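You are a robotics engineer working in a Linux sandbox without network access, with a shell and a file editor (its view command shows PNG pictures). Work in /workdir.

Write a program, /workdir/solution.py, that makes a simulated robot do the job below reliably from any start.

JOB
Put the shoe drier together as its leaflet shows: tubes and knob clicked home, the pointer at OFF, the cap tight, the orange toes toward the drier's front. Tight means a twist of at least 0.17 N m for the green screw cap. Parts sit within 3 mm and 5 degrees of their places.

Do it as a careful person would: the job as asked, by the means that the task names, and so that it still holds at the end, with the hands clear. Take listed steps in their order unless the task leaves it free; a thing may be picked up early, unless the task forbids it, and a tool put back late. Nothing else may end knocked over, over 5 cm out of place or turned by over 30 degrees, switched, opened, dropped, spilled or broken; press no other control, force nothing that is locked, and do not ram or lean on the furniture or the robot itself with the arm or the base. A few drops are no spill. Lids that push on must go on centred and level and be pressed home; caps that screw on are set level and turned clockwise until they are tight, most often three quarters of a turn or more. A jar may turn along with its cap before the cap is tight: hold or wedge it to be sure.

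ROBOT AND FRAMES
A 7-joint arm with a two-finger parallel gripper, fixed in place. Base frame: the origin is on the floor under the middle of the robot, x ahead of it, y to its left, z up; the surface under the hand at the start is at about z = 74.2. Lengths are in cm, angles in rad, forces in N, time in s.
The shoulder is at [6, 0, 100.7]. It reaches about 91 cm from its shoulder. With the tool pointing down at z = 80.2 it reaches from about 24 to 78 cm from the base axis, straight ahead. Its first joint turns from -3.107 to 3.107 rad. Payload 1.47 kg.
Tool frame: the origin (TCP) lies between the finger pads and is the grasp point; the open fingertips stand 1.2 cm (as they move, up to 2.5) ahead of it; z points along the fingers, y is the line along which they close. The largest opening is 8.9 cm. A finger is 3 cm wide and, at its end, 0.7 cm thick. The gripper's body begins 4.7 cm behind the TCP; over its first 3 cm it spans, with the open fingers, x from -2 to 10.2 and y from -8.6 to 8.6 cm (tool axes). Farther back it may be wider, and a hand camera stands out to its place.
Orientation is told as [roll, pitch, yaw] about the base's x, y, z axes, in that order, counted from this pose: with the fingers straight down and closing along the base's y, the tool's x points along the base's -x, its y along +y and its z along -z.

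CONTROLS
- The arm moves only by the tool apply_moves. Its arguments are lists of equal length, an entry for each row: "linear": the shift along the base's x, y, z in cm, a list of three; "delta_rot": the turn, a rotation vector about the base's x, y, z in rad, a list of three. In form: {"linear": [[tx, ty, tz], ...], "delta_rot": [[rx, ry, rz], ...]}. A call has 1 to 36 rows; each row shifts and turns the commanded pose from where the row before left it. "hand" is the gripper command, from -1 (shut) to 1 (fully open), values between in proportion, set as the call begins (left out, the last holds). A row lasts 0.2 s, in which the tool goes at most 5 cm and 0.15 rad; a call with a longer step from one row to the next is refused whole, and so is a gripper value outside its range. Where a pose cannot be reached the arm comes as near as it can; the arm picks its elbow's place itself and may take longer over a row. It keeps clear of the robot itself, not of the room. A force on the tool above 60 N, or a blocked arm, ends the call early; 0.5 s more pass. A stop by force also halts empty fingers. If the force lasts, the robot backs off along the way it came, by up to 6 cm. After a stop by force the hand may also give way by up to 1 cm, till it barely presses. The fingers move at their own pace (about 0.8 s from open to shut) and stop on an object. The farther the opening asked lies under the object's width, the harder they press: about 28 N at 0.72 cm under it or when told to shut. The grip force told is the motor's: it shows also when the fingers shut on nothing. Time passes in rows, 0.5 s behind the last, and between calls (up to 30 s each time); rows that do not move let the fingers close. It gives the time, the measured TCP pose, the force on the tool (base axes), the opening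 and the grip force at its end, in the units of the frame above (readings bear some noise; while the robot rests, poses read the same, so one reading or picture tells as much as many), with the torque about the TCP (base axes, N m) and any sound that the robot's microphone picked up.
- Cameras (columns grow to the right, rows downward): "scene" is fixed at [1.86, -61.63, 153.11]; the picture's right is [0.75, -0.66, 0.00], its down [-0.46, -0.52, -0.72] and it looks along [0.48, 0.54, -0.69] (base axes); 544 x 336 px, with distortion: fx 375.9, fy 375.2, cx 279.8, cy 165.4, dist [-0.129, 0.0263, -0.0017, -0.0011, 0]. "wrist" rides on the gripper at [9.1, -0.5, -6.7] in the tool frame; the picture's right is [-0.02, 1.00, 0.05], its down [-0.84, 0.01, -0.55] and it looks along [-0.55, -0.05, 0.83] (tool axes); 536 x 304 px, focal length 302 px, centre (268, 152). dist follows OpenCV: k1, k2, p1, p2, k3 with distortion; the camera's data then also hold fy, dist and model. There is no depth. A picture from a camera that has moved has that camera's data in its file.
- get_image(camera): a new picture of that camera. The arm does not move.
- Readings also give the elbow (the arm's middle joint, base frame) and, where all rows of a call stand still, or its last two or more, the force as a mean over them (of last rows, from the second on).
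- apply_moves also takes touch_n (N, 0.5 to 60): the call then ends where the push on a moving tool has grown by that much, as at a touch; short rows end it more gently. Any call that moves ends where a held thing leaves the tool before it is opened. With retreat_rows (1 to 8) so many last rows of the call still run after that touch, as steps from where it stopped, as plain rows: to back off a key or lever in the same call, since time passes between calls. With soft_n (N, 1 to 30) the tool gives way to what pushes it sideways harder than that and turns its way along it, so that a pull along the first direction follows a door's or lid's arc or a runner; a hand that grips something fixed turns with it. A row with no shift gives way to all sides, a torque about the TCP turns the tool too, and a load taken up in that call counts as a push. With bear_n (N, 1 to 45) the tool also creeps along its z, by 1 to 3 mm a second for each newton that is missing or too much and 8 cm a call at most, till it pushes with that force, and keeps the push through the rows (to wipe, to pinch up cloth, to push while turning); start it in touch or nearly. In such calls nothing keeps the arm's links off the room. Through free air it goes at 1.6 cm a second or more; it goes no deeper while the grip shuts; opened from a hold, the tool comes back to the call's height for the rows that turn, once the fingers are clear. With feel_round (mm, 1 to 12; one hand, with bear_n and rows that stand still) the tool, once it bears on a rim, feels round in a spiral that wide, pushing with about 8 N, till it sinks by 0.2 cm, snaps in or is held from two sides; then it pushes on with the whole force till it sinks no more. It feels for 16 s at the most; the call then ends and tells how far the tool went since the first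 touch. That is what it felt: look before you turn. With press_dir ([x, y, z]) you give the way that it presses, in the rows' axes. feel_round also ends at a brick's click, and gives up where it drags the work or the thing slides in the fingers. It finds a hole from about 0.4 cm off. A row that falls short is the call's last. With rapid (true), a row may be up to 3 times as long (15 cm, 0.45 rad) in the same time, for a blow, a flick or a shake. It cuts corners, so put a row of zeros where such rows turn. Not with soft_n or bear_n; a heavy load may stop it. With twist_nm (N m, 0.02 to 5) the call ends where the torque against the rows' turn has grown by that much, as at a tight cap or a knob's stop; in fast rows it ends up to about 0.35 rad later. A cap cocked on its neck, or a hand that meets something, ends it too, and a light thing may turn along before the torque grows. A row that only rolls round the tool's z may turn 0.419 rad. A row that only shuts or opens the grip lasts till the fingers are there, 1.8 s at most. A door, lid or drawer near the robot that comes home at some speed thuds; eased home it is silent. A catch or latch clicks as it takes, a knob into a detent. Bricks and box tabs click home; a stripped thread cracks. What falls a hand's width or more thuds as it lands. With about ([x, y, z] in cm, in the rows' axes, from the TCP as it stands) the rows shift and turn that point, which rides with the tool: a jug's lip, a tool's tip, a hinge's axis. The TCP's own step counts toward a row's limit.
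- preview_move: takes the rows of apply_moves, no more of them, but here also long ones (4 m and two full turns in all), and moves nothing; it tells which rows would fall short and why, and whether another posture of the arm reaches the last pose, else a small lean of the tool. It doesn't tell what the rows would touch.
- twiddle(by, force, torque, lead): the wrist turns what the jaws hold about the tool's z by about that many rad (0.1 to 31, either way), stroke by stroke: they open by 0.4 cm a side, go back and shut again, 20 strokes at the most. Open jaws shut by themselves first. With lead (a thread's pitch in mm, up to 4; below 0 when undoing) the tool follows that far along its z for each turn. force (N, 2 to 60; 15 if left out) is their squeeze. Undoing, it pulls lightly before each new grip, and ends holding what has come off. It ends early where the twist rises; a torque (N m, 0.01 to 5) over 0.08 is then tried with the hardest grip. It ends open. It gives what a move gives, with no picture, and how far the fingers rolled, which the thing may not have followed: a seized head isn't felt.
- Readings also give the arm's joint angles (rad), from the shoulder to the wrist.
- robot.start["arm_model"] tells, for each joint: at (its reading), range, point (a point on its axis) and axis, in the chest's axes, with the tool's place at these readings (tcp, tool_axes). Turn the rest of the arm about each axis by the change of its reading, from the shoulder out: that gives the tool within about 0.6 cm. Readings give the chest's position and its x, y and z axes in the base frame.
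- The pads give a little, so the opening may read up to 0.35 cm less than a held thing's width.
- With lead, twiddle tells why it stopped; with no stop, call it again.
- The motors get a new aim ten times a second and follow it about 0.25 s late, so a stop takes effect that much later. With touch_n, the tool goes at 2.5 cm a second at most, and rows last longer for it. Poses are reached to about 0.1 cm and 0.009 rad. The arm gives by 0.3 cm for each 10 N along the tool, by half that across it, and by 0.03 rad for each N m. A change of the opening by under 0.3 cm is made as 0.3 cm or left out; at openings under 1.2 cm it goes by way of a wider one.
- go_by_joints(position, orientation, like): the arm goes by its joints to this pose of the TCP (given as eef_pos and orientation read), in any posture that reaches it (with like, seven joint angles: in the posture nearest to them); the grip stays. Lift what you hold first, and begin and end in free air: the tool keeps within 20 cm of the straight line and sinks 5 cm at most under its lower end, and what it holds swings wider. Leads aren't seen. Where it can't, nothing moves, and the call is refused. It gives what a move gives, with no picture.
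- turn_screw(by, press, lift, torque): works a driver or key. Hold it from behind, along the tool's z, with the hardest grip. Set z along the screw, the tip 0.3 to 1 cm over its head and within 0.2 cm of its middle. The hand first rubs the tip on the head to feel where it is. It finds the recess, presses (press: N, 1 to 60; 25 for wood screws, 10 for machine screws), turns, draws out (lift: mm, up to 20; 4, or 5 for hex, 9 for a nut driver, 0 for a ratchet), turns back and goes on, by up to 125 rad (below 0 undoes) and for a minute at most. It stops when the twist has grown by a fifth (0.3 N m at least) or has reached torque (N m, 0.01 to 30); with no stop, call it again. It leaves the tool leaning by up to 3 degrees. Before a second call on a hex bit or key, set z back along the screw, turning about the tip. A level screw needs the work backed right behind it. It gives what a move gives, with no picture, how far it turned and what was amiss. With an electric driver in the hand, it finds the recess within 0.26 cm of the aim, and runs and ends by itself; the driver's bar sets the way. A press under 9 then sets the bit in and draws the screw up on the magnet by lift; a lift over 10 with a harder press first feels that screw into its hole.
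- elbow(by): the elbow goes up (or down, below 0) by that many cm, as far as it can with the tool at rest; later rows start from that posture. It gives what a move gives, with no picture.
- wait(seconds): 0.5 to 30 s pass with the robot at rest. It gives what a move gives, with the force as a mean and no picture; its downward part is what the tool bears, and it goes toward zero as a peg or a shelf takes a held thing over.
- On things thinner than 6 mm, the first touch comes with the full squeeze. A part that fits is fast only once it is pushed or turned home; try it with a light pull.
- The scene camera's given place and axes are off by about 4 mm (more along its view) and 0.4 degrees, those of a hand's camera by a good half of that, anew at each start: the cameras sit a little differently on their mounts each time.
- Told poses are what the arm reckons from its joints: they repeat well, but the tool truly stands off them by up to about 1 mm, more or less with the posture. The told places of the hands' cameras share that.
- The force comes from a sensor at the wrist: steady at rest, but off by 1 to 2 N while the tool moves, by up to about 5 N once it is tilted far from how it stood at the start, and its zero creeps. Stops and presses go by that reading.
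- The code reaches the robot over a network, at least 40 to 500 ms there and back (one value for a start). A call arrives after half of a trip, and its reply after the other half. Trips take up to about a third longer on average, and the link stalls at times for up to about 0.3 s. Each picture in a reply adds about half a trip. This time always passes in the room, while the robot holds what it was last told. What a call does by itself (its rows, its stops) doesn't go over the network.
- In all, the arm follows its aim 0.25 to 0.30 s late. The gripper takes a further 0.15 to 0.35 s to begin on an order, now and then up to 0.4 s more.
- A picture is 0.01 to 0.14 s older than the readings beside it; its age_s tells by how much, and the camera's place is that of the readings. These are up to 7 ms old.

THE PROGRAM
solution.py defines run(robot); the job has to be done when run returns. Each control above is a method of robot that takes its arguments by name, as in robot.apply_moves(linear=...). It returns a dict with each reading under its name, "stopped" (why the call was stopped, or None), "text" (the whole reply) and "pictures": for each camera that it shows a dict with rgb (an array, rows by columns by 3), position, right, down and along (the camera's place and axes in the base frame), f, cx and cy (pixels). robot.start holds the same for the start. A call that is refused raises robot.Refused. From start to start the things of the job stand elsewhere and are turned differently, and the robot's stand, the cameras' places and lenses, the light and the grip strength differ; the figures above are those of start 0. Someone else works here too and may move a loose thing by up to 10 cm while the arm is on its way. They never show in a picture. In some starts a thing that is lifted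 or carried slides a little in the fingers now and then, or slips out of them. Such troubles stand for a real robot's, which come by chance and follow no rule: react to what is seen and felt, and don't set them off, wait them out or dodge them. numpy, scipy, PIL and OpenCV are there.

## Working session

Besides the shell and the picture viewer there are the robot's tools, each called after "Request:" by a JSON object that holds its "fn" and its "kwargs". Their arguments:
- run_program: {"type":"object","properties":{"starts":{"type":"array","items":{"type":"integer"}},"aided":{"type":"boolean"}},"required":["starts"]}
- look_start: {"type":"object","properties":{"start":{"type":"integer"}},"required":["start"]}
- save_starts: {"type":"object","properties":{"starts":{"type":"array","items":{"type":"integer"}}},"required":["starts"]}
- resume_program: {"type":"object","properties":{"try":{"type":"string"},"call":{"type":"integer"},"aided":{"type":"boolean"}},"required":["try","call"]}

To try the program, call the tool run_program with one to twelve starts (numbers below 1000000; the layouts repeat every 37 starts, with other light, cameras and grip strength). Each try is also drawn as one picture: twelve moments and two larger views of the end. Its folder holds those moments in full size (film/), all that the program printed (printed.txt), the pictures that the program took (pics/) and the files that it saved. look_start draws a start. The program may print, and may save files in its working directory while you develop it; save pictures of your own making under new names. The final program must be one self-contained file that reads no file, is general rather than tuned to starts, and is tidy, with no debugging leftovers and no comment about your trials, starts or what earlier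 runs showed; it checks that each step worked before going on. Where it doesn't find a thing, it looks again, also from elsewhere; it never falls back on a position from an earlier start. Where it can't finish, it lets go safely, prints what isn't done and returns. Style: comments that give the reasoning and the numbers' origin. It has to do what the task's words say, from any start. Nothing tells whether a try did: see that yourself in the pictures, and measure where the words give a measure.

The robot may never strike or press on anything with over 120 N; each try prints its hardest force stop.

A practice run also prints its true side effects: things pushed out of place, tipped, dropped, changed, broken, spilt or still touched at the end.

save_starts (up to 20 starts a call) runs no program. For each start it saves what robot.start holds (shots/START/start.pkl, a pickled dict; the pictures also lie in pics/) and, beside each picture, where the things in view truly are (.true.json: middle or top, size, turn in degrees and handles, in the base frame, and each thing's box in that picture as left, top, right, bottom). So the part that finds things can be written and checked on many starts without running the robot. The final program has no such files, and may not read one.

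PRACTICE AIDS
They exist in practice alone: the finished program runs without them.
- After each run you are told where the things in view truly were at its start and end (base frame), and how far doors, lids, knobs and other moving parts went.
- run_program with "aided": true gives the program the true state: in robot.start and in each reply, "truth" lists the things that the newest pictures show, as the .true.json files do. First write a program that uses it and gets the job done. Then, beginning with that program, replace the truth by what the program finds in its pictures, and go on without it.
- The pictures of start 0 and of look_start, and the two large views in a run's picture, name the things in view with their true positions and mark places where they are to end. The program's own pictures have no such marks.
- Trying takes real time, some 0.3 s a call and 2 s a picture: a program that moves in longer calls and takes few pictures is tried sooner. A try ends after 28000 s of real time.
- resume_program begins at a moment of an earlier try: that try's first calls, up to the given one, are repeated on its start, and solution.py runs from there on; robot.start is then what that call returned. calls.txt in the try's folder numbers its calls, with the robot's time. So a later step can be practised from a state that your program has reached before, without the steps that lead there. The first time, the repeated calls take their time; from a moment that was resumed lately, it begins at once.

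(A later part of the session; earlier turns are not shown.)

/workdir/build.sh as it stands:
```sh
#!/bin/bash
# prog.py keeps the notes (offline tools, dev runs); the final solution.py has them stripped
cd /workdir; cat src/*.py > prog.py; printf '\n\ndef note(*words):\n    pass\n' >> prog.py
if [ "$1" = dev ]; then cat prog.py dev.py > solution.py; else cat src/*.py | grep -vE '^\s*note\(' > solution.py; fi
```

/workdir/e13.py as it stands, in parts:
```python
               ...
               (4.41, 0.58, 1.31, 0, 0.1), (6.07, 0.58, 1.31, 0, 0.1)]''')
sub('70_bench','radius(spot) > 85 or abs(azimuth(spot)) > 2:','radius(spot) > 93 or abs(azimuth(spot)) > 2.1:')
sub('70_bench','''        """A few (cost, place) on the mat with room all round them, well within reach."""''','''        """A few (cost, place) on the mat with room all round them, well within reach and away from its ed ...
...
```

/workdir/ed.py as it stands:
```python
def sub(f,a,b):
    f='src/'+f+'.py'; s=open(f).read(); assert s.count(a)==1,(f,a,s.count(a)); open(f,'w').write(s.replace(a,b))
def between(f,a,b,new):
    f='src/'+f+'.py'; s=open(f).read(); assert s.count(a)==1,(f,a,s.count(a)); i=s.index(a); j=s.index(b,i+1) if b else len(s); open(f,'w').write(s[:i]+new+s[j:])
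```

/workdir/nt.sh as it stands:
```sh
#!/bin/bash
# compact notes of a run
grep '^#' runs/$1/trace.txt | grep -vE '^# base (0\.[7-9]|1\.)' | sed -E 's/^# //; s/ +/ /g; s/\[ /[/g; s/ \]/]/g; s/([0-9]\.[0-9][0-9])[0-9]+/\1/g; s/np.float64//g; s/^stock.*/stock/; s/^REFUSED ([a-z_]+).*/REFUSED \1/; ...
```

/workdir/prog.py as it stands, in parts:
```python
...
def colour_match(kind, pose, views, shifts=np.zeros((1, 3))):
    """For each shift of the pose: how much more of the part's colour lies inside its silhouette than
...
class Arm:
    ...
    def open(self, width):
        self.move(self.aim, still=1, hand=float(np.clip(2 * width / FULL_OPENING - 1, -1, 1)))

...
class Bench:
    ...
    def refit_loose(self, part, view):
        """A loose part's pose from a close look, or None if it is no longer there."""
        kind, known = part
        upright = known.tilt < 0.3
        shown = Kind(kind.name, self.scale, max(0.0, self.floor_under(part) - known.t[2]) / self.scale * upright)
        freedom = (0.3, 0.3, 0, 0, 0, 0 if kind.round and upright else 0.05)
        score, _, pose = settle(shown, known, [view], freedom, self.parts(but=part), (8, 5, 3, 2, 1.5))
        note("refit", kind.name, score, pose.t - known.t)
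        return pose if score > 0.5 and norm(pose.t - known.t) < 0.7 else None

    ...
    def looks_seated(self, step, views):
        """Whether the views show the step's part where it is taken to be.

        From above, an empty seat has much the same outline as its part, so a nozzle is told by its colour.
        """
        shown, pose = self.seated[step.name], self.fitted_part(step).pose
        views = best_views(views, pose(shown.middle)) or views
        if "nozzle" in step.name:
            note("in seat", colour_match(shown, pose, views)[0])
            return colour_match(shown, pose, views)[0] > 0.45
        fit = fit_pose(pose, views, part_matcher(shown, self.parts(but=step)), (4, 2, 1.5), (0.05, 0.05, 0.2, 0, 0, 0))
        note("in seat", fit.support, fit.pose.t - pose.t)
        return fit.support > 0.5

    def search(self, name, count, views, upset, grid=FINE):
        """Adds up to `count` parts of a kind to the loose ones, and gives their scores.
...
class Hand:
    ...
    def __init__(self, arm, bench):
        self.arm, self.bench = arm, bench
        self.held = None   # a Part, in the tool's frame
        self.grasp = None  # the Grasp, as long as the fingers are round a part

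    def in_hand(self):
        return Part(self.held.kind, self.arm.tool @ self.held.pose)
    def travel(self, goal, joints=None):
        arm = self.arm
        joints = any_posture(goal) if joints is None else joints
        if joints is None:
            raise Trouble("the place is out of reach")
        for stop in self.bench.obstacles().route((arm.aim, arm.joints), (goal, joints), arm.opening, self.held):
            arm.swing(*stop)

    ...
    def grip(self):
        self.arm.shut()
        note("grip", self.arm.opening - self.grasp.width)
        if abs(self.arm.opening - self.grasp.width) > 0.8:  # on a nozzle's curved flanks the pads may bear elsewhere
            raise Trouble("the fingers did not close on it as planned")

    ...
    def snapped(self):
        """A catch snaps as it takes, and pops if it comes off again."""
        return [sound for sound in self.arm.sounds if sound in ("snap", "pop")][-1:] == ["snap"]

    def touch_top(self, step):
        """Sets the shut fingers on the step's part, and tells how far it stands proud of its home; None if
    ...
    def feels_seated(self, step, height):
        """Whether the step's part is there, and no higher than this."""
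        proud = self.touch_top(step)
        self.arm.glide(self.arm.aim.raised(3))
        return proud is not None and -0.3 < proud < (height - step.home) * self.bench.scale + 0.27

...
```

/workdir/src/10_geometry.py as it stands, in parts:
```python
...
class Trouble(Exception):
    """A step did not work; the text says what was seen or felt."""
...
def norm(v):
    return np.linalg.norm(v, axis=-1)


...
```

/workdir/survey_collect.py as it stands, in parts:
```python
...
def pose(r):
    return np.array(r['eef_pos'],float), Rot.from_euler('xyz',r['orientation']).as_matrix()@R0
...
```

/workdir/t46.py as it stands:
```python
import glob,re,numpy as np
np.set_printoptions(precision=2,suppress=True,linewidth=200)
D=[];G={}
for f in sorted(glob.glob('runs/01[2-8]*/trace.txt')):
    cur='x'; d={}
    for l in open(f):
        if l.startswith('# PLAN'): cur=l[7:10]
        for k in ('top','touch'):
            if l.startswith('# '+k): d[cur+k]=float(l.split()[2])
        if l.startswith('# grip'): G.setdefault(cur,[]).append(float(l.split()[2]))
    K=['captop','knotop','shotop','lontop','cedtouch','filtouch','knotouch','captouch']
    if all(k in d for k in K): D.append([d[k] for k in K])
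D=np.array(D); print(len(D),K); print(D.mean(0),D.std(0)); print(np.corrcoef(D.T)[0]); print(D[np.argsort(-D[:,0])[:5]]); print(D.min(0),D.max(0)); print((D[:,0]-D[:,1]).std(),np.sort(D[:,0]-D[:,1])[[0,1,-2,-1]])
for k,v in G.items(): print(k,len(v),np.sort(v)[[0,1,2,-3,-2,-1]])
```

```bash
cd /workdir && cat > /tmp/e.py <<'EOF'
from ed import *
sub('70_bench','''        return pose if score > 0.5 and norm(pose.t - known.t) < 0.7 else None''','''        return pose if score > 0.38 and norm(pose.t - known.t) < 0.7 else None  # a bare place scores 0.2 at most''')
sub('70_bench','''            return colour_match(shown, pose, views)[0] > 0.45''','''            return colour_match(shown, pose, views)[0] > 0.37  # about 0.7 with it, 0 without''')
sub('88_hand','''        if abs(self.arm.opening - self.grasp.width) > 0.8:  # on a nozzle's curved flanks the pads may bear elsewhere''','''        if not -0.8 < self.arm.opening - self.grasp.width < 1.1:  # on curved flanks the pads may bear elsewhere''')
sub('88_hand','''        self.grasp = None  # the Grasp, as long as the fingers are round a part
''','''        self.grasp = None  # the Grasp, as long as the fingers are round a part
        self.bias = 0.0    # by how much higher the fingertips feel the drier than the camera sees it
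''')
sub('88_hand','''        return proud is not None and -0.3 < proud < (height''','''        return proud is not None and -0.3 < proud - self.bias < (height''')
sub('88_hand','''        arm = self.arm
        if self.touch_top(step) is None:
            raise Trouble("it is not felt in its seat")
''','''        arm, proud = self.arm, self.touch_top(step)
        if proud is None:
            raise Trouble("it is not felt in its seat")
        if not self.snapped():
            self.bias = np.clip(proud - (step.stop - step.home) * self.bench.scale, -0.2, 0.2)
''')
EOF
python3 /tmp/e.py; cat > t47.py <<'EOF'
import glob,re
n=0
for f in sorted(glob.glob('runs/01[1-8]*/trace.txt')):
    L=open(f).read().split('\n'); n+=1
    for i,l in enumerate(L):
        if l.startswith('# PLAN'): cur=l[7:10]+('*' if 'False' in l else ''); 
        if l.startswith('# grip'): g=L[i-1]
        if 'left the tool' in l:
            P=lambda s:[round(float(x)) for x in re.search(r' p=\[(.*?)\]',s).group(1).split(',')]
            print(f[5:-10],cur,P(g),P(l),end=' | ')
print(n)
EOF
python3 t47.py
```

```text
011_start4 blu [36, 5, 79] [36, 5, 100] | 011_start7 fil [36, -22, 82] [44, -16, 92] | 013_start17 lon* [59, 23, 88] [55, 24, 118] | 014_start24 kno [52, 8, 79] [41, 38, 85] | 014_start27 ora [27, -34, 80] [35, -41, 108] | 014_start28 kno [45, 33, 84] [45, 33, 84] | 014_start30 blu [68, -17, 80] [67, -17, 83] | 014_start30 blu [70, 39, 80] [70, 39, 83] | 014_start36 kno [41, -31, 79] [52, 2, 85] | 015_start22 sho [53, -20, 83] [54, -7, 89] | 015_start22 blu [64, -4, 81] [65, -5, 97] | 015_start22 ora* [29, 52, 78] [29, 52, 85] | 017_start29 ora* [-7, 57, 78] [-5, 56, 93] | 018_start114 ora [51, 47, 80] [58, 16, 104] | 018_start114 ora* [61, 13, 77] [61, 13, 80] | 63
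```

```bash
cd /workdir; ./build.sh dev; python3 -c "import solution"
```

```text
(no output)
```

Request:
{"fn": "run_program", "kwargs": {"starts": [123,124,125,126,127,128,129,130,131,132,133,134]}}

```text
start 123: the program ran to its end; ended at 739 s after 464 calls; force stops 0; side effects: none; picture: runs/019_start123/film.png
truly, at the start (base frame, cm): shoe drier base middle [42.2, 46.3, 78.4], turned -44.0 degrees; orange shoe nozzle middle [29.9, 29.4, 79.1], turned 79.0 degrees; blue glove nozzle middle [38.2, 32.8, 78.8], turned 176.0 degrees; orange shoe nozzle middle [68.7, 16.3, 79.1], turned -121.0 degrees; blue glove nozzle middle [66.5, 36.5, 78.8], turned 150.0 degrees; air filter middle [27.8, 63.8, 78.7], turned -42.0 degrees; cedar scent block middle [11.6, 74.4, 76.6], turned 171.0 degrees; long air tube middle [53.4, 10.9, 82.7], turned -45.0 degrees; short air tube middle [46.2, 18.2, 80.2], turned -45.0 degrees; long air tube middle [8.1, 57.1, 82.7], turned 138.0 degrees; short air tube middle [15.8, 50.3, 80.2], turned 138.0 degrees; green screw cap middle [60.4, 31.0, 78.2], turned 108.0 degrees; black timer knob middle [18.5, 69.1, 77.7], turned 118.0 degrees; packing insert middle [18.2, 60.7, 75.8], turned 138.0 degrees; packing insert middle [56.5, 21.1, 75.8], turned 135.0 degrees
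truly, at the end (base frame, cm): shoe drier base middle [42.1, 46.2, 78.4], turned -44.0 degrees; orange shoe nozzle middle [48.2, 44.4, 95.5], turned -44.0 degrees; blue glove nozzle middle [33.2, 50.5, 90.1], turned -44.0 degrees; orange shoe nozzle middle [39.9, 52.2, 95.5], turned -43.0 degrees; blue glove nozzle middle [46.8, 37.5, 90.1], turned 136.0 degrees; air filter middle [44.9, 49.2, 79.9], turned -43.0 degrees; long air tube middle [40.8, 53.2, 85.6], turned 136.0 degrees; short air tube middle [33.2, 50.5, 83.1], turned -43.0 degrees; long air tube middle [49.1, 45.3, 85.6], turned -44.0 degrees; short air tube middle [46.8, 37.5, 83.1], turned 136.0 degrees; green screw cap middle [37.7, 45.9, 82.4], turned -124.0 degrees; black timer knob middle [42.0, 41.8, 81.9], turned -45.0 degrees
truly, parts that move: card box lid flap turns from 90 (shut) to 0 (open) degrees: 0 at the start, 0 to 0 on the way, 0 at the end; card box left lid wing turns from 90 (shut) to 0 (open) degrees: 0 at the start, 0 to 0 on the way, 0 at the end; card box left back ear turns from 90 (shut) to 0 (open) degrees: 0 at the start, 0 to 0 on the way, 0 at the end; card box lid turns from 90 (shut) to 0 (open) degrees: 0 at the start, 0 to 0 on the way, 0 at the end
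The shoe drier is put together.

start 124: the program ran to its end; ended at 773 s after 478 calls; force stops 0; side effects: none; picture: runs/019_start124/film.png
truly, at the start (base frame, cm): shoe drier base middle [39.8, 42.1, 78.4], turned -26.0 degrees; orange shoe nozzle middle [24.0, 73.2, 79.1], turned 36.0 degrees; blue glove nozzle middle [6.1, 37.0, 78.8], turned -87.0 degrees; orange shoe nozzle middle [51.1, 18.3, 79.9], turned -22.0 degrees; blue glove nozzle middle [73.7, 31.9, 78.8], turned -90.0 degrees; air filter middle [48.1, 10.8, 78.6], turned 158.0 degrees; cedar scent block middle [16.6, 33.9, 76.5], turned 130.0 degrees; long air tube middle [64.6, 23.9, 82.8], turned -23.0 degrees; short air tube middle [23.7, 59.1, 80.2], turned 142.0 degrees; long air tube middle [55.0, 27.8, 82.8], turned 158.0 degrees; short air tube middle [15.5, 65.5, 80.2], turned -37.0 degrees; green screw cap middle [12.4, 41.9, 78.2], turned 152.0 degrees; black timer knob middle [56.9, 5.5, 77.7], turned 145.0 degrees; air freshener can middle [30.5, 22.6, 85.4], turned -48.0 degrees; packing insert middle [13.8, 54.7, 75.7], turned -38.0 degrees; packing insert middle [56.2, 17.0, 75.7], turned -22.0 degrees
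truly, at the end (base frame, cm): shoe drier base middle [39.8, 42.1, 78.4], turned -26.0 degrees; orange shoe nozzle middle [46.3, 42.1, 95.7], turned -26.0 degrees; blue glove nozzle middle [29.8, 43.5, 90.3], turned -26.0 degrees; orange shoe nozzle middle [35.8, 47.3, 95.7], turned -26.0 degrees; blue glove nozzle middle [47.0, 35.2, 90.3], turned -25.0 degrees; air filter middle [41.6, 45.9, 79.9], turned 154.0 degrees; long air tube middle [36.3, 48.4, 85.7], turned 154.0 degrees; short air tube middle [47.0, 35.2, 83.1], turned -26.0 degrees; long air tube middle [46.8, 43.3, 85.7], turned 154.0 degrees; short air tube middle [29.8, 43.5, 83.1], turned -26.0 degrees; green screw cap middle [35.6, 40.5, 82.4], turned 8.0 degrees; black timer knob middle [41.0, 37.8, 81.8], turned -26.0 degrees; air freshener can middle [30.5, 22.6, 85.4], turned -48.0 degrees
truly, parts that move: card box lid flap turns from 90 (shut) to 0 (open) degrees: 0 at the start, 0 to 0 on the way, 0 at the end; card box left lid wing turns from 90 (shut) to 0 (open) degrees: 0 at the start, 0 to 0 on the way, 0 at the end; card box left back ear turns from 90 (shut) to 0 (open) degrees: 0 at the start, 0 to 0 on the way, 0 at the end; card box lid turns from 90 (shut) to 0 (open) degrees: 0 at the start, 0 to 0 on the way, 0 at the end
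The shoe drier is put together.

start 125: the program ran to its end; ended at 907 s after 501 calls; force stops 0; side effects: none; picture: runs/019_start125/film.png
truly, at the start (base frame, cm): shoe drier base middle [54.8, 0.8, 78.0], turned -80.0 degrees; orange shoe nozzle middle [53.9, 48.1, 78.8], turned -68.0 degrees; blue glove nozzle middle [62.6, 47.6, 78.5], turned -5.0 degrees; orange shoe nozzle middle [41.1, 2.1, 78.8], turned -31.0 degrees; blue glove nozzle middle [67.2, -20.9, 78.5], turned -152.0 degrees; air filter middle [57.3, 25.6, 78.3], turned -91.0 degrees; cedar scent block middle [40.6, 46.0, 76.1], turned -113.0 degrees; long air tube middle [37.0, -31.4, 82.6], turned -92.0 degrees; short air tube middle [38.2, 25.8, 79.9], turned -90.0 degrees; long air tube middle [37.4, -20.6, 82.6], turned -92.0 degrees; short air tube middle [38.3, 36.6, 79.9], turned -91.0 degrees; green screw cap middle [57.6, -20.0, 77.8], turned 106.0 degrees; black timer knob middle [58.0, 34.9, 77.3], turned -71.0 degrees; packing insert middle [48.2, 31.1, 75.2], turned 89.0 degrees; air freshener can middle [72.8, 37.9, 84.9], turned -70.0 degrees
truly, at the end (base frame, cm): shoe drier base middle [54.7, 0.8, 78.0], turned -80.0 degrees; orange shoe nozzle middle [56.6, 7.3, 96.0], turned -80.0 degrees; blue glove nozzle middle [53.4, -9.6, 90.4], turned 100.0 degrees; orange shoe nozzle middle [58.8, -4.7, 96.0], turned -80.0 degrees; blue glove nozzle middle [49.8, 9.9, 90.4], turned -79.0 degrees; air filter middle [59.0, 1.5, 79.6], turned -80.0 degrees; long air tube middle [60.1, -4.4, 85.6], turned -80.0 degrees; short air tube middle [49.8, 10.0, 82.9], turned -80.0 degrees; long air tube middle [57.9, 7.5, 85.6], turned -80.0 degrees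; short air tube middle [53.3, -9.6, 82.9], turned 100.0 degrees; green screw cap middle [50.8, 3.2, 82.2], turned -104.0 degrees; black timer knob middle [51.9, -2.9, 81.6], turned -81.0 degrees
truly, parts that move: card box lid flap turns from 90 (shut) to 0 (open) degrees: 0 at the start, 0 to 0 on the way, 0 at the end; card box left lid wing turns from 90 (shut) to 0 (open) degrees: 0 at the start, 0 to 0 on the way, 0 at the end; card box left back ear turns from 90 (shut) to 0 (open) degrees: 0 at the start, 0 to 0 on the way, 0 at the end; card box lid turns from 90 (shut) to 0 (open) degrees: 0 at the start, 0 to 0 on the way, 0 at the end
cedar: it is no longer where it was seen
The shoe drier is put together.

start 126: the program ran to its end; ended at 1030 s after 564 calls; force stops 0; side effects: none; picture: runs/019_start126/film.png
truly, at the start (base frame, cm): shoe drier base middle [52.2, 16.8, 77.4], turned -97.0 degrees; orange shoe nozzle middle [33.0, 56.5, 78.1], turned -41.0 degrees; blue glove nozzle middle [60.6, 53.4, 77.8], turned 46.0 degrees; orange shoe nozzle middle [35.0, 8.5, 78.1], turned -177.0 degrees; blue glove nozzle middle [31.8, 0.7, 77.8], turned -52.0 degrees; air filter middle [40.2, -8.2, 77.7], turned 101.0 degrees; cedar scent block middle [38.2, 21.2, 75.8], turned 27.0 degrees; long air tube middle [45.7, 45.2, 81.5], turned 103.0 degrees; short air tube middle [58.5, -14.3, 79.1], turned -78.0 degrees; long air tube middle [47.9, 36.0, 81.5], turned 102.0 degrees; short air tube middle [56.7, -5.0, 79.1], turned -79.0 degrees; green screw cap middle [29.4, 31.6, 77.3], turned 69.0 degrees; black timer knob middle [42.4, -15.4, 76.8], turned -80.0 degrees; packing insert middle [38.3, 38.7, 75.0],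 turned -77.0 degrees
truly, at the end (base frame, cm): shoe drier base middle [52.1, 16.8, 77.4], turned -96.0 degrees; orange shoe nozzle middle [54.1, 11.2, 93.3], turned -96.0 degrees; blue glove nozzle middle [50.1, 25.8, 88.3], turned 85.0 degrees; orange shoe nozzle middle [55.2, 21.9, 93.3], turned -96.0 degrees; blue glove nozzle middle [48.4, 8.4, 88.3], turned -96.0 degrees; air filter middle [55.8, 16.4, 78.9], turned 85.0 degrees; long air tube middle [55.3, 11.1, 84.1], turned 84.0 degrees; short air tube middle [48.3, 8.4, 81.8], turned -96.0 degrees; long air tube middle [56.4, 21.7, 84.1], turned 84.0 degrees; short air tube middle [50.1, 25.8, 81.8], turned -96.0 degrees; green screw cap middle [49.3, 19.9, 81.1], turned -143.0 degrees; black timer knob middle [48.8, 14.4, 80.6], turned -95.0 degrees; shoe drier leaflet middle [76.5, 19.8, 87.3], turned -81.0 degrees; packing insert middle [38.2, 38.6, 75.0], turned -77.0 degrees
truly, parts that move: card box lid flap turns from 90 (shut) to 0 (open) degrees: 0 at the start, 0 to 0 on the way, 0 at the end; card box lid turns from 90 (shut) to 0 (open) degrees: 0 at the start, 0 to 0 on the way, 0 at the end; card box left lid wing turns from 90 (shut) to 0 (open) degrees: 0 at the start, 0 to 0 on the way, 0 at the end
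blue nozzle: the part slipped out of the fingers
The shoe drier is put together.

start 127: the program ran to its end; ended at 858 s after 526 calls; force stops 0; side effects: none; picture: runs/019_start127/film.png
truly, at the start (base frame, cm): shoe drier base middle [49.6, 5.7, 77.0], turned 77.0 degrees; orange shoe nozzle middle [73.3, 30.9, 77.7], turned -32.0 degrees; blue glove nozzle middle [31.4, 21.3, 77.4], turned 79.0 degrees; orange shoe nozzle middle [36.1, 1.8, 77.7], turned -180.0 degrees; blue glove nozzle middle [26.8, -21.1, 77.4], turned 160.0 degrees; air filter middle [41.9, -16.7, 77.3], turned 69.0 degrees; cedar scent block middle [75.5, 42.2, 75.1], turned 92.0 degrees; long air tube middle [58.8, 39.5, 81.4], turned 94.0 degrees; short air tube middle [59.6, 29.0, 78.8], turned -87.0 degrees; long air tube middle [59.4, -23.4, 81.4], turned 69.0 degrees; short air tube middle [55.6, -33.2, 78.8], turned 69.0 degrees; green screw cap middle [43.1, 25.9, 76.8], turned 152.0 degrees; black timer knob middle [36.8, -28.8, 76.3], turned -179.0 degrees; laundry detergent middle [33.4, -50.1, 87.5], turned 70.0 degrees; packing insert middle [48.4, -24.8, 74.3], turned -111.0 degrees
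truly, at the end (base frame, cm): shoe drier base middle [49.6, 5.7, 77.0], turned 77.0 degrees; orange shoe nozzle middle [45.5, 0.7, 94.6], turned 77.0 degrees; blue glove nozzle middle [54.9, 14.5, 89.1], turned 76.0 degrees; orange shoe nozzle middle [48.1, 12.2, 94.6], turned 77.0 degrees; blue glove nozzle middle [50.5, -4.4, 89.1], turned 77.0 degrees; air filter middle [45.5, 6.7, 78.6], turned 77.0 degrees; long air tube middle [44.2, 0.9, 84.4], turned 77.0 degrees; short air tube middle [54.9, 14.5, 81.8], turned 76.0 degrees; long air tube middle [46.8, 12.4, 84.4], turned 77.0 degrees; short air tube middle [50.5, -4.4, 81.8], turned 77.0 degrees; green screw cap middle [52.2, 2.0, 81.1], turned 59.0 degrees; black timer knob middle [53.6, 7.9, 80.5], turned 77.0 degrees
truly, parts that move: card box left lid wing turns from 90 (shut) to 0 (open) degrees: 0 at the start, 0 to 0 on the way, 0 at the end; card box lid flap turns from 90 (shut) to 0 (open) degrees: 0 at the start, 0 to 0 on the way, 0 at the end
The shoe drier is put together.

start 128: the program ran to its end; ended at 1510 s after 818 calls; force stops 0; side effects: none; picture: runs/019_start128/film.png
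truly, at the start (base frame, cm): shoe drier base middle [41.0, 42.3, 78.1], turned -56.0 degrees; orange shoe nozzle middle [0.7, 65.7, 78.8], turned -137.0 degrees; blue glove nozzle middle [30.7, 72.0, 78.6], turned 104.0 degrees; orange shoe nozzle middle [33.4, 25.0, 78.8], turned 67.0 degrees; blue glove nozzle middle [62.1, 36.6, 78.6], turned -49.0 degrees; air filter middle [45.5, 12.3, 78.4], turned 130.0 degrees; cedar scent block middle [2.9, 43.8, 76.3], turned -66.0 degrees; long air tube middle [18.6, 68.4, 82.6], turned 139.0 degrees; short air tube middle [26.7, 61.5, 80.0], turned 139.0 degrees; long air tube middle [59.9, 24.3, 82.6], turned 130.0 degrees; short air tube middle [66.7, 16.1, 80.0], turned 127.0 degrees; green screw cap middle [12.1, 46.5, 77.9], turned -47.0 degrees; black timer knob middle [50.1, 3.5, 77.4], turned 100.0 degrees; packing insert middle [55.8, 14.0, 75.4], turned -50.0 degrees
truly, at the end (base frame, cm): shoe drier base middle [41.0, 42.4, 78.1], turned -56.0 degrees; orange shoe nozzle middle [0.7, 65.7, 78.8], turned -137.0 degrees; blue glove nozzle middle [30.7, 72.0, 78.6], turned 104.0 degrees; orange shoe nozzle middle [33.4, 25.0, 78.8], turned 67.0 degrees; blue glove nozzle middle [62.1, 36.6, 78.6], turned -49.0 degrees; air filter middle [25.4, 35.0, 77.6], turned 61.0 degrees; cedar scent block middle [36.5, 43.1, 81.1], turned -120.0 degrees; long air tube middle [18.6, 68.4, 82.6], turned 139.0 degrees; short air tube middle [26.7, 61.5, 80.0], turned 139.0 degrees; long air tube middle [59.9, 24.3, 82.6], turned 130.0 degrees; short air tube middle [66.7, 16.1, 80.0], turned 127.0 degrees; green screw cap middle [12.1, 46.5, 77.9], turned -47.0 degrees; black timer knob middle [50.1, 3.5, 77.4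], turned 100.0 degrees
truly, parts that move: card box left lid wing turns from 90 (shut) to 0 (open) degrees: 0 at the start, 0 to 0 on the way, 0 at the end; card box left back ear turns from 90 (shut) to 0 (open) degrees: 0 at the start, 0 to 0 on the way, 0 at the end; card box lid turns from 90 (shut) to 0 (open) degrees: 0 at the start, 0 to 0 on the way, 0 at the end; card box lid flap turns from 90 (shut) to 0 (open) degrees: 0 at the start, 0 to 0 on the way, 0 at the end; card box left side turns from 90 (shut) to 0 (open) degrees: -0 at the start, -0 to -0 on the way, -0 at the end
filter: it does not go into its seat
filter: from close by, it is not where it seemed to be
filter: from close by, it is not where it seemed to be
filter: from close by, it is not where it seemed to be
filter: from close by, it is not where it seemed to be
filter: from close by, it is not where it seemed to be
filter: it is not to be seen
filter: it is not to be seen
Not done: filter, knob, cap, short tube, short tube, long tube, long tube, blue nozzle, blue nozzle, orange nozzle, orange nozzle

start 129: the program ran to its end; ended at 738 s after 438 calls; force stops 0; side effects: none; picture: runs/019_start129/film.png
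truly, at the start (base frame, cm): shoe drier base middle [48.0, 14.6, 76.8], turned -111.0 degrees; orange shoe nozzle middle [27.7, 13.3, 77.4], turned 10.0 degrees; blue glove nozzle middle [60.7, 32.2, 77.2], turned 121.0 degrees; orange shoe nozzle middle [64.9, -17.1, 77.4], turned 155.0 degrees; blue glove nozzle middle [24.6, -8.8, 77.2], turned 169.0 degrees; air filter middle [35.9, -4.2, 77.1], turned 85.0 degrees; cedar scent block middle [36.0, 21.6, 75.1], turned -175.0 degrees; long air tube middle [44.1, 50.5, 80.9], turned 100.0 degrees; short air tube middle [52.1, -15.2, 78.5], turned -93.0 degrees; long air tube middle [45.8, 41.0, 80.9], turned 99.0 degrees; short air tube middle [52.9, -5.6, 78.5], turned -95.0 degrees; green screw cap middle [29.0, 39.2, 76.6], turned -23.0 degrees; black timer knob middle [35.8, -11.8, 76.1], turned -151.0 degrees; packing insert middle [43.7, -9.6, 74.3], turned -95.0 degrees; packing insert middle [36.2, 44.2, 74.3], turned -79.0 degrees; shoe drier leaflet middle [76.9, 16.0, 86.6], turned -86.0 degrees
truly, at the end (base frame, cm): shoe drier base middle [48.0, 14.6, 76.8], turned -111.0 degrees; orange shoe nozzle middle [48.6, 8.6, 92.9], turned -111.0 degrees; blue glove nozzle middle [48.5, 23.9, 87.8], turned -111.0 degrees; orange shoe nozzle middle [52.5, 18.7, 92.9], turned -111.0 degrees; blue glove nozzle middle [42.2, 7.4, 87.8], turned 68.0 degrees; air filter middle [51.6, 13.2, 78.3], turned 69.0 degrees; long air tube middle [49.7, 8.2, 83.6], turned 69.0 degrees; short air tube middle [48.5, 23.9, 81.2], turned 69.0 degrees; long air tube middle [53.5, 18.3, 83.6], turned 69.0 degrees; short air tube middle [42.1, 7.4, 81.2], turned -111.0 degrees; green screw cap middle [46.1, 18.3, 80.5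], turned -129.0 degrees; black timer knob middle [44.1, 13.1, 80.0], turned -111.0 degrees
truly, parts that move: card box lid flap turns from 90 (shut) to 0 (open) degrees: 0 at the start, 0 to 0 on the way, 0 at the end; card box lid turns from 90 (shut) to 0 (open) degrees: 0 at the start, 0 to 0 on the way, 0 at the end; card box right lid wing turns from 90 (shut) to 0 (open) degrees: 0 at the start, 0 to 0 on the way, 0 at the end; card box left lid wing turns from 90 (shut) to 0 (open) degrees: 0 at the start, 0 to 0 on the way, 0 at the end
The shoe drier is put together.

start 130: the program ran to its end; ended at 712 s after 452 calls; force stops 0; side effects: none; picture: runs/019_start130/film.png
truly, at the start (base frame, cm): shoe drier base middle [33.2, 45.4, 76.5], turned -139.0 degrees; orange shoe nozzle middle [20.7, 75.1, 77.1], turned 48.0 degrees; blue glove nozzle middle [18.7, 50.4, 76.9], turned 97.0 degrees; orange shoe nozzle middle [22.4, 32.9, 77.1], turned -19.0 degrees; blue glove nozzle middle [52.4, 47.0, 76.9], turned -108.0 degrees; air filter middle [45.3, 19.7, 76.7], turned 139.0 degrees; cedar scent block middle [1.9, 44.2, 74.8], turned -46.0 degrees; long air tube middle [14.1, 69.1, 80.4], turned -26.0 degrees; short air tube middle [5.8, 73.1, 78.1], turned -26.0 degrees; long air tube middle [55.8, 32.3, 80.4], turned 140.0 degrees; short air tube middle [62.9, 26.3, 78.1], turned 140.0 degrees; green screw cap middle [5.3, 53.5, 76.3], turned -48.0 degrees; black timer knob middle [52.3, 11.8, 75.8], turned 18.0 degrees; packing insert middle [53.9, 22.8, 74.1], turned -40.0 degrees
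truly, at the end (base frame, cm): shoe drier base middle [33.1, 45.3, 76.5], turned -139.0 degrees; orange shoe nozzle middle [30.8, 40.0, 91.9], turned -138.0 degrees; blue glove nozzle middle [24.8, 41.8, 87.0], turned -139.0 degrees; orange shoe nozzle middle [38.6, 46.8, 91.9], turned -139.0 degrees; blue glove nozzle middle [37.6, 53.0, 87.0], turned -139.0 degrees; air filter middle [35.5, 42.5, 77.9], turned -140.0 degrees; long air tube middle [31.6, 39.1, 83.0], turned 41.0 degrees; short air tube middle [24.8, 41.8, 80.7], turned -138.0 degrees; long air tube middle [39.4, 45.9, 83.0], turned -139.0 degrees; short air tube middle [37.6, 53.0, 80.7], turned -139.0 degrees; green screw cap middle [33.1, 49.3, 80.0], turned 79.0 degrees; black timer knob middle [29.1, 45.8, 79.6], turned -140.0 degrees
truly, parts that move: card box left lid wing turns from 90 (shut) to 0 (open) degrees: 0 at the start, 0 to 0 on the way, 0 at the end; card box left back ear turns from 90 (shut) to 0 (open) degrees: 0 at the start, 0 to 0 on the way, 0 at the end; card box lid flap turns from 90 (shut) to 0 (open) degrees: 0 at the start, 0 to 0 on the way, 0 at the end
The shoe drier is put together.

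start 131: the program ran to its end; ended at 2477 s after 1455 calls; force stops 5, the hardest at 60 N; side effects: none; picture: runs/019_start131/film.png
truly, at the start (base frame, cm): shoe drier base middle [41.9, 34.9, 76.7], turned -44.0 degrees; orange shoe nozzle middle [18.0, 74.0, 77.3], turned -105.0 degrees; blue glove nozzle middle [50.6, 44.7, 77.1], turned 140.0 degrees; orange shoe nozzle middle [25.5, 36.2, 77.3], turned 175.0 degrees; blue glove nozzle middle [42.6, -1.6, 77.1], turned 27.0 degrees; air filter middle [9.8, 51.0, 77.0], turned 123.0 degrees; cedar scent block middle [35.7, 59.7, 75.0], turned 125.0 degrees; long air tube middle [62.8, 14.1, 80.7], turned 124.0 degrees; short air tube middle [23.9, 60.1, 78.3], turned -58.0 degrees; long air tube middle [57.5, 21.9, 80.7], turned -55.0 degrees; short air tube middle [29.0, 52.1, 78.3], turned 123.0 degrees; green screw cap middle [46.8, 6.7, 76.5], turned -141.0 degrees; black timer knob middle [13.9, 44.7, 76.1], turned -124.0 degrees; packing insert middle [53.0, 13.1, 74.3], turned -56.0 degrees; oven cleaner can middle [81.0, 23.5, 84.1], turned -167.0 degrees
truly, at the end (base frame, cm): shoe drier base middle [41.8, 34.8, 76.7], turned -44.0 degrees; orange shoe nozzle middle [47.4, 33.0, 92.5], turned -44.0 degrees; blue glove nozzle middle [46.1, 26.7, 87.5], turned 136.0 degrees; orange shoe nozzle middle [39.8, 40.4, 92.5], turned -44.0 degrees; blue glove nozzle middle [33.6, 38.8, 87.5], turned 136.0 degrees; air filter middle [44.4, 37.6, 78.1], turned -44.0 degrees; long air tube middle [48.3, 33.9, 83.4], turned 136.0 degrees; short air tube middle [46.1, 26.7, 81.0], turned 136.0 degrees; long air tube middle [40.6, 41.3, 83.4], turned -44.0 degrees;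 short air tube middle [33.6, 38.9, 81.0], turned 136.0 degrees; green screw cap middle [37.7, 34.6, 80.4], turned 167.0 degrees; black timer knob middle [41.7, 30.8, 79.9], turned -44.0 degrees
truly, parts that move: card box left lid wing turns from 90 (shut) to 0 (open) degrees: 0 at the start, 0 to 0 on the way, 0 at the end; card box left back ear turns from 90 (shut) to 0 (open) degrees: 0 at the start, 0 to 0 on the way, 0 at the end; card box lid turns from 90 (shut) to 0 (open) degrees: 0 at the start, 0 to 0 on the way, 0 at the end; card box lid flap turns from 90 (shut) to 0 (open) degrees: 0 at the start, 0 to 0 on the way, 0 at the end; card box left side turns from 90 (shut) to 0 (open) degrees: -0 at the start, -0 to -0 on the way, -0 at the end
knob: it is no longer where it was seen
orange nozzle: the fingers did not close on it as planned
orange nozzle: there is no grasp that reaches its seat
orange nozzle: there is no grasp that reaches its seat
orange nozzle: there is no grasp that reaches its seat
orange nozzle: there is no grasp that reaches its seat
orange nozzle: there is no grasp that reaches its seat
orange nozzle: there is no grasp that reaches its seat
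The shoe drier is put together.

start 132: the program ran to its end; ended at 734 s after 430 calls; force stops 0; side effects: none; picture: runs/019_start132/film.png
truly, at the start (base frame, cm): shoe drier base middle [53.9, 2.8, 76.7], turned -12.0 degrees; orange shoe nozzle middle [58.1, 47.8, 77.4], turned 53.0 degrees; blue glove nozzle middle [34.2, 1.0, 77.2], turned 101.0 degrees; orange shoe nozzle middle [44.4, 33.1, 78.2], turned -66.0 degrees; blue glove nozzle middle [49.6, 24.4, 78.0], turned -68.0 degrees; air filter middle [37.2, 29.9, 77.0], turned 114.0 degrees; cedar scent block middle [70.6, 30.6, 75.0], turned 84.0 degrees; long air tube middle [59.2, -18.3, 81.0], turned 101.0 degrees; short air tube middle [53.6, 37.2, 78.5], turned -67.0 degrees; long air tube middle [61.1, -28.2, 81.0], turned 101.0 degrees; short air tube middle [57.6, 27.9, 78.5], turned 114.0 degrees; green screw cap middle [41.4, -31.0, 76.6], turned -77.0 degrees; black timer knob middle [42.6, 21.4, 76.1], turned -5.0 degrees; packing insert middle [51.0, -25.0, 74.1], turned -79.0 degrees; air freshener can middle [35.0, -52.4, 83.9], turned 31.0 degrees; card box lid flap middle [72.1, -41.3, 73.3], turned to 0.0 degrees (shut 90.0, open 0.0)
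truly, at the end (base frame, cm): shoe drier base middle [53.9, 2.8, 76.7], turned -12.0 degrees; orange shoe nozzle middle [60.0, 4.3, 93.6], turned -11.0 degrees; blue glove nozzle middle [62.4, -2.1, 88.3], turned -12.0 degrees; orange shoe nozzle middle [49.0, 6.7, 93.6], turned -11.0 degrees; blue glove nozzle middle [44.2, 1.7, 88.3], turned -12.0 degrees; air filter middle [54.7, 6.7, 78.3], turned -12.0 degrees; long air tube middle [60.2, 5.6, 83.8], turned 169.0 degrees; short air tube middle [62.4, -2.1, 81.3], turned 168.0 degrees; long air tube middle [49.2, 7.9, 83.8], turned 168.0 degrees; short air tube middle [44.2, 1.7, 81.3], turned 168.0 degrees; green screw cap middle [50.4, 0.2, 80.6], turned -132.0 degrees; black timer knob middle [56.1, -1.0, 80.1], turned -10.0 degrees
truly, parts that move: card box lid flap turns from 90 (shut) to 0 (open) degrees: 0 at the start, 0 to 0 on the way, 0 at the end; card box left lid wing turns from 90 (shut) to 0 (open) degrees: 0 at the start, 0 to 0 on the way, 0 at the end; card box left back ear turns from 90 (shut) to 0 (open) degrees: 0 at the start, 0 to 0 on the way, 0 at the end
The shoe drier is put together.

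start 133: the program ran to its end; ended at 905 s after 491 calls; force stops 0; side effects: none; picture: runs/019_start133/film.png
truly, at the start (base frame, cm): shoe drier base middle [54.3, 13.0, 78.6], turned -88.0 degrees; orange shoe nozzle middle [71.9, 40.4, 79.3], turned -38.0 degrees; blue glove nozzle middle [34.8, 21.2, 79.0], turned 149.0 degrees; orange shoe nozzle middle [33.3, 12.5, 79.3], turned -132.0 degrees; blue glove nozzle middle [64.4, -4.3, 79.0], turned 64.0 degrees; air filter middle [36.4, -7.2, 78.9], turned -96.0 degrees; cedar scent block middle [38.8, 57.1, 76.7], turned -31.0 degrees; long air tube middle [56.5, 46.6, 83.0], turned 100.0 degrees; short air tube middle [54.5, -10.0, 80.4], turned -99.0 degrees; long air tube middle [58.4, 36.4, 83.0], turned -80.0 degrees; short air tube middle [53.0, -20.2, 80.4], turned 82.0 degrees; green screw cap middle [38.8, 35.6, 78.4], turned -85.0 degrees; black timer knob middle [32.4, -17.4, 77.9], turned 64.0 degrees; packing insert middle [44.3, -13.7, 75.9], turned -98.0 degrees
truly, at the end (base frame, cm): shoe drier base middle [54.2, 13.0, 78.6], turned -88.0 degrees; orange shoe nozzle middle [57.2, 7.3, 95.9], turned -89.0 degrees; blue glove nozzle middle [51.4, 3.4, 90.5], turned 91.0 degrees; orange shoe nozzle middle [56.9, 18.9, 95.9], turned -88.0 degrees; blue glove nozzle middle [50.8, 22.5, 90.5], turned 92.0 degrees; air filter middle [58.4, 13.2, 80.1], turned -88.0 degrees; long air tube middle [58.6, 7.3, 85.9], turned -88.0 degrees; short air tube middle [50.8, 22.5, 83.3], turned -88.0 degrees; long air tube middle [58.2, 19.0, 85.9], turned -88.0 degrees; short air tube middle [51.4, 3.4, 83.3], turned 92.0 degrees; green screw cap middle [50.8, 16.0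, 82.6], turned 175.0 degrees; black timer knob middle [51.0, 9.9, 82.1], turned -89.0 degrees
truly, parts that move: card box lid flap turns from 90 (shut) to 0 (open) degrees: 0 at the start, 0 to 0 on the way, 0 at the end; card box left lid wing turns from 90 (shut) to 0 (open) degrees: 0 at the start, 0 to 0 on the way, 0 at the end; card box lid turns from 90 (shut) to 0 (open) degrees: 0 at the start, 0 to 0 on the way, 0 at the end; card box left back ear turns from 90 (shut) to 0 (open) degrees: 0 at the start, 0 to 0 on the way, 0 at the end
knob: it is no longer where it was seen
The shoe drier is put together.

start 134: the program ran to its end; ended at 725 s after 446 calls; force stops 0; side effects: none; picture: runs/019_start134/film.png
truly, at the start (base frame, cm): shoe drier base middle [48.5, 33.1, 77.1], turned -27.0 degrees; orange shoe nozzle middle [36.1, 63.2, 77.8], turned 61.0 degrees; blue glove nozzle middle [36.8, 21.1, 77.5], turned 131.0 degrees; orange shoe nozzle middle [48.9, -7.3, 77.8], turned 72.0 degrees; blue glove nozzle middle [39.5, 5.7, 77.5], turned -174.0 degrees; air filter middle [53.5, 6.5, 77.4], turned 124.0 degrees; cedar scent block middle [31.4, 27.8, 75.4], turned -29.0 degrees; long air tube middle [73.5, 8.1, 81.3], turned -55.0 degrees; short air tube middle [30.5, 52.0, 78.8], turned 139.0 degrees; long air tube middle [67.9, 16.3, 81.3], turned -56.0 degrees; short air tube middle [23.0, 58.5, 78.8], turned -42.0 degrees; green screw cap middle [19.6, 37.0, 76.9], turned 178.0 degrees; black timer knob middle [57.1, 0.0, 76.4], turned 77.0 degrees; packing insert middle [63.2, 7.1, 74.6], turned -56.0 degrees
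truly, at the end (base frame, cm): shoe drier base middle [48.5, 33.1, 77.1], turned -27.0 degrees; orange shoe nozzle middle [44.8, 38.0, 93.6], turned -27.0 degrees; blue glove nozzle middle [55.3, 26.3, 88.4], turned -27.0 degrees; orange shoe nozzle middle [54.6, 33.0, 93.6], turned -27.0 degrees; blue glove nozzle middle [39.0, 34.6, 88.4], turned -27.0 degrees; air filter middle [50.3, 36.6, 78.6], turned 153.0 degrees; long air tube middle [55.2, 34.1, 84.1], turned -27.0 degrees; short air tube middle [39.0, 34.6, 81.6], turned 153.0 degrees; long air tube middle [45.4, 39.1, 84.1], turned -27.0 degrees; short air tube middle [55.2, 26.3, 81.6], turned -27.0 degrees; green screw cap middle [44.5, 31.6, 80.9], turned -48.0 degrees; black timer knob middle [49.6, 29.0, 80.4], turned -30.0 degrees; shoe drier leaflet middle [64.3, 54.9, 86.8], turned -53.0 degrees
truly, parts that move: card box left lid wing turns from 90 (shut) to 0 (open) degrees: 0 at the start, 0 to 0 on the way, 0 at the end; card box left back ear turns from 90 (shut) to 0 (open) degrees: 0 at the start, 0 to 0 on the way, 0 at the end; card box lid flap turns from 90 (shut) to 0 (open) degrees: 0 at the start, 0 to 0 on the way, 0 at the end; card box lid turns from 90 (shut) to 0 (open) degrees: 0 at the start, 0 to 0 on the way, 0 at the end
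The shoe drier is put together.
```

```bash
cd /workdir; python3 st.py 019 | cut -c1-260; ./nt.sh 019_start128 | grep "PLAN filter" | sed -E 's/array//g' | cut -c1-2300
```

```text
start123 ced:stage c2.4 l15 fil:sinks4 p-0.9 p-0.9 tw23:[0.13 0.26 0.54] top0.06 sho:sinks2 blu:grip0.48 blu:grip0.48 cpu47
start124 p0.2 p0.4 tw24:[0.19 0.44 0.58] top-0.03 sho:held0.64,-0.00,0.00 sho:sinks3 lon:slid1.0 blu:plan c2.0 l-22 blu:grip0.57 ora:held0.92,-0.51,-0.12 ora:sinks2 cpu137 ora:sinks3
start125 ced:refit-0.01/0.8 T! fil:sinks2 kno:base0.71 kno:base0.71 p-0.5 p-0.9 tw28:[0.41 0.44 0.46] top0.02 lon:slid0.3 blu:grip0.49 blu:grip0.59 ora:sinks2 ora:seat0.64 cpu73
start126 fil:sinks2 p0.4 p0.6 tw21:[0.16 0.32 0.72] top0.01 cap:sinks2 blu:grip0.48 T! blu:seat0.00 blu:grip0.57 blu:stage c11.1 l115 blu:stage c7.7 l70 REF ora:sinks4 ora:seat0.60 cpu58 ora:sinks3
start127 ced:stage c3.7 l22 fil:sinks9 kno:stage c8.8 l-22 p3.8 p0.7 p-0.1 tw27:[0.19 0.26 0.6 ] top-0.08 lon:sinks2 lon:refit0.82/0.3 blu:grip0.46 ora:plan c6.4 l30 ora:seat0.63 cpu99
start128 ced:held0.99,-0.16,-0.05 fil:slid0.7 T! T! T! T! T! T! T! T! cpu1196 fil:sinks38
start129 fil:sinks3 p-0.3 p0.1 tw20:[0.2  0.33 0.58] top-0.04 cap:sinks2 sho:sinks2 blu:grip0.51 ora:sinks2 cpu40
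start130 fil:sinks2 p-0.8 p-0.7 cap:held0.90,-0.02,-0.05 tw16:[0.16 0.3  0.7 ] top0.09 sho:sinks2 blu:sinks2 ora:seat0.48 ora:plan c2.5 l30 cpu45
start131 fil:sinks10 kno:refit0.01/0.1 T! kno:seat0.14 p-0.2 p-0.7 tw17:[0.18 0.41 0.73] top0.04 sho:slid0.4 blu:slid0.5 ora:stage c8.9 l38 ora:grip-1.11 T! ora:seat0.00 T! ora:seat0.00 T! ora:seat0.00 T! ora:seat0.00 T! ora:seat0.00 T! ora:seat0.00 T! ora:sea
start132 ced:sinks2 fil:slid0.5 fil:sinks3 kno:base0.69 p1.4 p1.2 tw18:[0.21 0.35 0.59] top-0.11 ora:held0.90,-0.41,-0.08 cpu35
start133 fil:sinks4 kno:refit0.00/0.0 T! kno:seat0.14 p-0.5 p-0.3 tw30:[0.33 0.42 0.51] top-0.02 ora:sinks2 ora:plan c1.7 l22 cpu66 ora:sinks2
start134 ced:sinks2 fil:sinks3 p0.6 p-2.8 tw20:[0.13 0.36 0.67] top0.02 ora:seat0.64 cpu39
PLAN filter True 1.38 .00 .00|refit filter .87 [.06 .00 .]|grip .06|touch .67|held [.97 .75] [-.11 .01] -.01|sink -4.12 [.14 -.02]|sink -4.10 [.14 -.02]|sink -4.02 [-.14 .01]|sink -3.71 [-.14 -.00]|sink -3.64 [-.16 -.02]|sink -3.44 [-.15 -.02]|sink -3.39 [-.14 -.02]|sink -3.98 [-.12 .]|sink -3.73 [-.15 -.01]|sink -3.68 [-.09 .00]|sink -3.97 [-.16 .01]|sink -3.64 [-.13 .00]|sink -3.59 [-.12 -.00]|touch .02|held [.95 .85] [-.02 .00] .00|sink -3.89 [-.13 -.03]|sink -3.64 [-.12 -.04]|sink -3.60 [-.12 -.02]|sink -4.10 [.03 .07]|sink -3.62 [-.14 -.01]|sink -3.56 [-.10 .00]|sink -3.94 [-.09 -.04]|sink -3.52 [-.11 -.04]|sink -3.49 [-.11 -.04]|sink -4.12 [.34 .02]|sink -4.11 [.46 .00]|sink -4.17 [-.52 .03]|touch -.02|held [.97 .86] [-.04 .00] -.01|sink -4.04 [-.09 -.01]|sink -3.66 [-.07 -.03]|sink -3.64 [-.06 -.01]|sink -4.24 [.17 .19]|sink -4.11 [-.18 -.10]|sink -3.67 [-.09 -.08]|sink -3.65 [-.07 -.08]|sink -4.13 [-.20 .02]|sink -3.72 [-.13 .02]|sink -3.60 [-.08 -.01]|sink -3.53 [-.11 -.01]|sink -4.13 [.14 -.07]|sink -4.11 [.22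 -.03]|TROUBLE it does not go into its seat|in seat .81 [.00 -.00 .00]|top -.63|scores [.89 .88 .92 .85 .96 .93 .95 .93 .47 .95 .85]|scores [.92 .92 .92 .90 .95 .92 .94 .92 .50 .94 .67]|stock|inspect [] 4 [] [49.48 4.21 74.30] [-. -. 1.]|TROUBLE from close by, it is not where it seemed to be|in seat .80 [.01 .00 .01]|top -.61|scores [.91 .91 .92 .91 .95 .92 .95 .93 .45 .94 .84]|scores [.92 .91 .92 .90 .94 .93 .95 .93 .52 .93 .86]|stock|inspect [] 2 [] [85.11 38.67 80.73] [-. -. -1.]|TROUBLE from close by, it is not where it seemed to be|in seat .79 [.01 -.00 -.02]|top -.66|scores [.90 .89 .91 .88 .94 .93 .94 .93 .47 .94 .85]|scores [.92 .89 .91 .87 .94 .92 .96 .92 .47 .93 .68]|stock|inspect [] 4 [] [49.47 4.10 74.31] [-. -. 1.]|TROUBLE from close by, it is not where it seemed to be|in seat .80 [.01 .00 .03]|top -.60|scores [.91 .89 .92 .86 .96 .93 .95 .93 .47 .94 .84]|scores [.92 .91 .92 .90 .95 .92 .94 .93 .45 .93 .87]|stock|inspect [] 2 [] [81.39 19.18 73.27] [.63 .73 .23]|TROUBLE from close by, it is not where it seemed to be|in seat .82 [.00 -.00 -.03]|top -.66|scores [.92 .89 .92 .91 .95 .93 .94 .93 .94 .85]|scores [.92 .91 .91 .91 .94 .93 .95 .94 .47 .93 .87]|stock|inspect [] 4 [] [82.91 22.48 75.96] [-.65 -.75 -.06]|TROUBLE from close by,
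```

```bash
cd /workdir && grep -nE "look\[|^# (touch|held|TROUBLE|PLAN)" runs/019_start128/trace.txt | sed -n 28,52p | cut -c1-60 | tr '\n' '|'
```

```text
67:  58 look[24]|74:  63 look[25]|77:# PLAN filter True 1.388 0.000 0.000|82:  68 look[26]|91:  75 look[27]|94:  77 look[28]|98:# touch 0.672|100:# held [0.975 0.752] [-0.116  0.016] -0.014|102:  82 look[29]|166:  132 look[30]|169:  134 look[31]|173:# touch 0.029|175:# held [0.959 0.858] [-0.021  0.006] 0.004|177:  139 look[32]|235:  184 look[33]|238:  186 look[34]|242:# touch -0.029|244:# held [0.975 0.864] [-0.041  0.003] -0.013|246:  191 look[35]|309:# TROUBLE it does not go into its seat|321:  251 look[36]|323:  253 look[37]|325:  255 look[38]|327:  257 look[39]|329:  259 look[40]|
```

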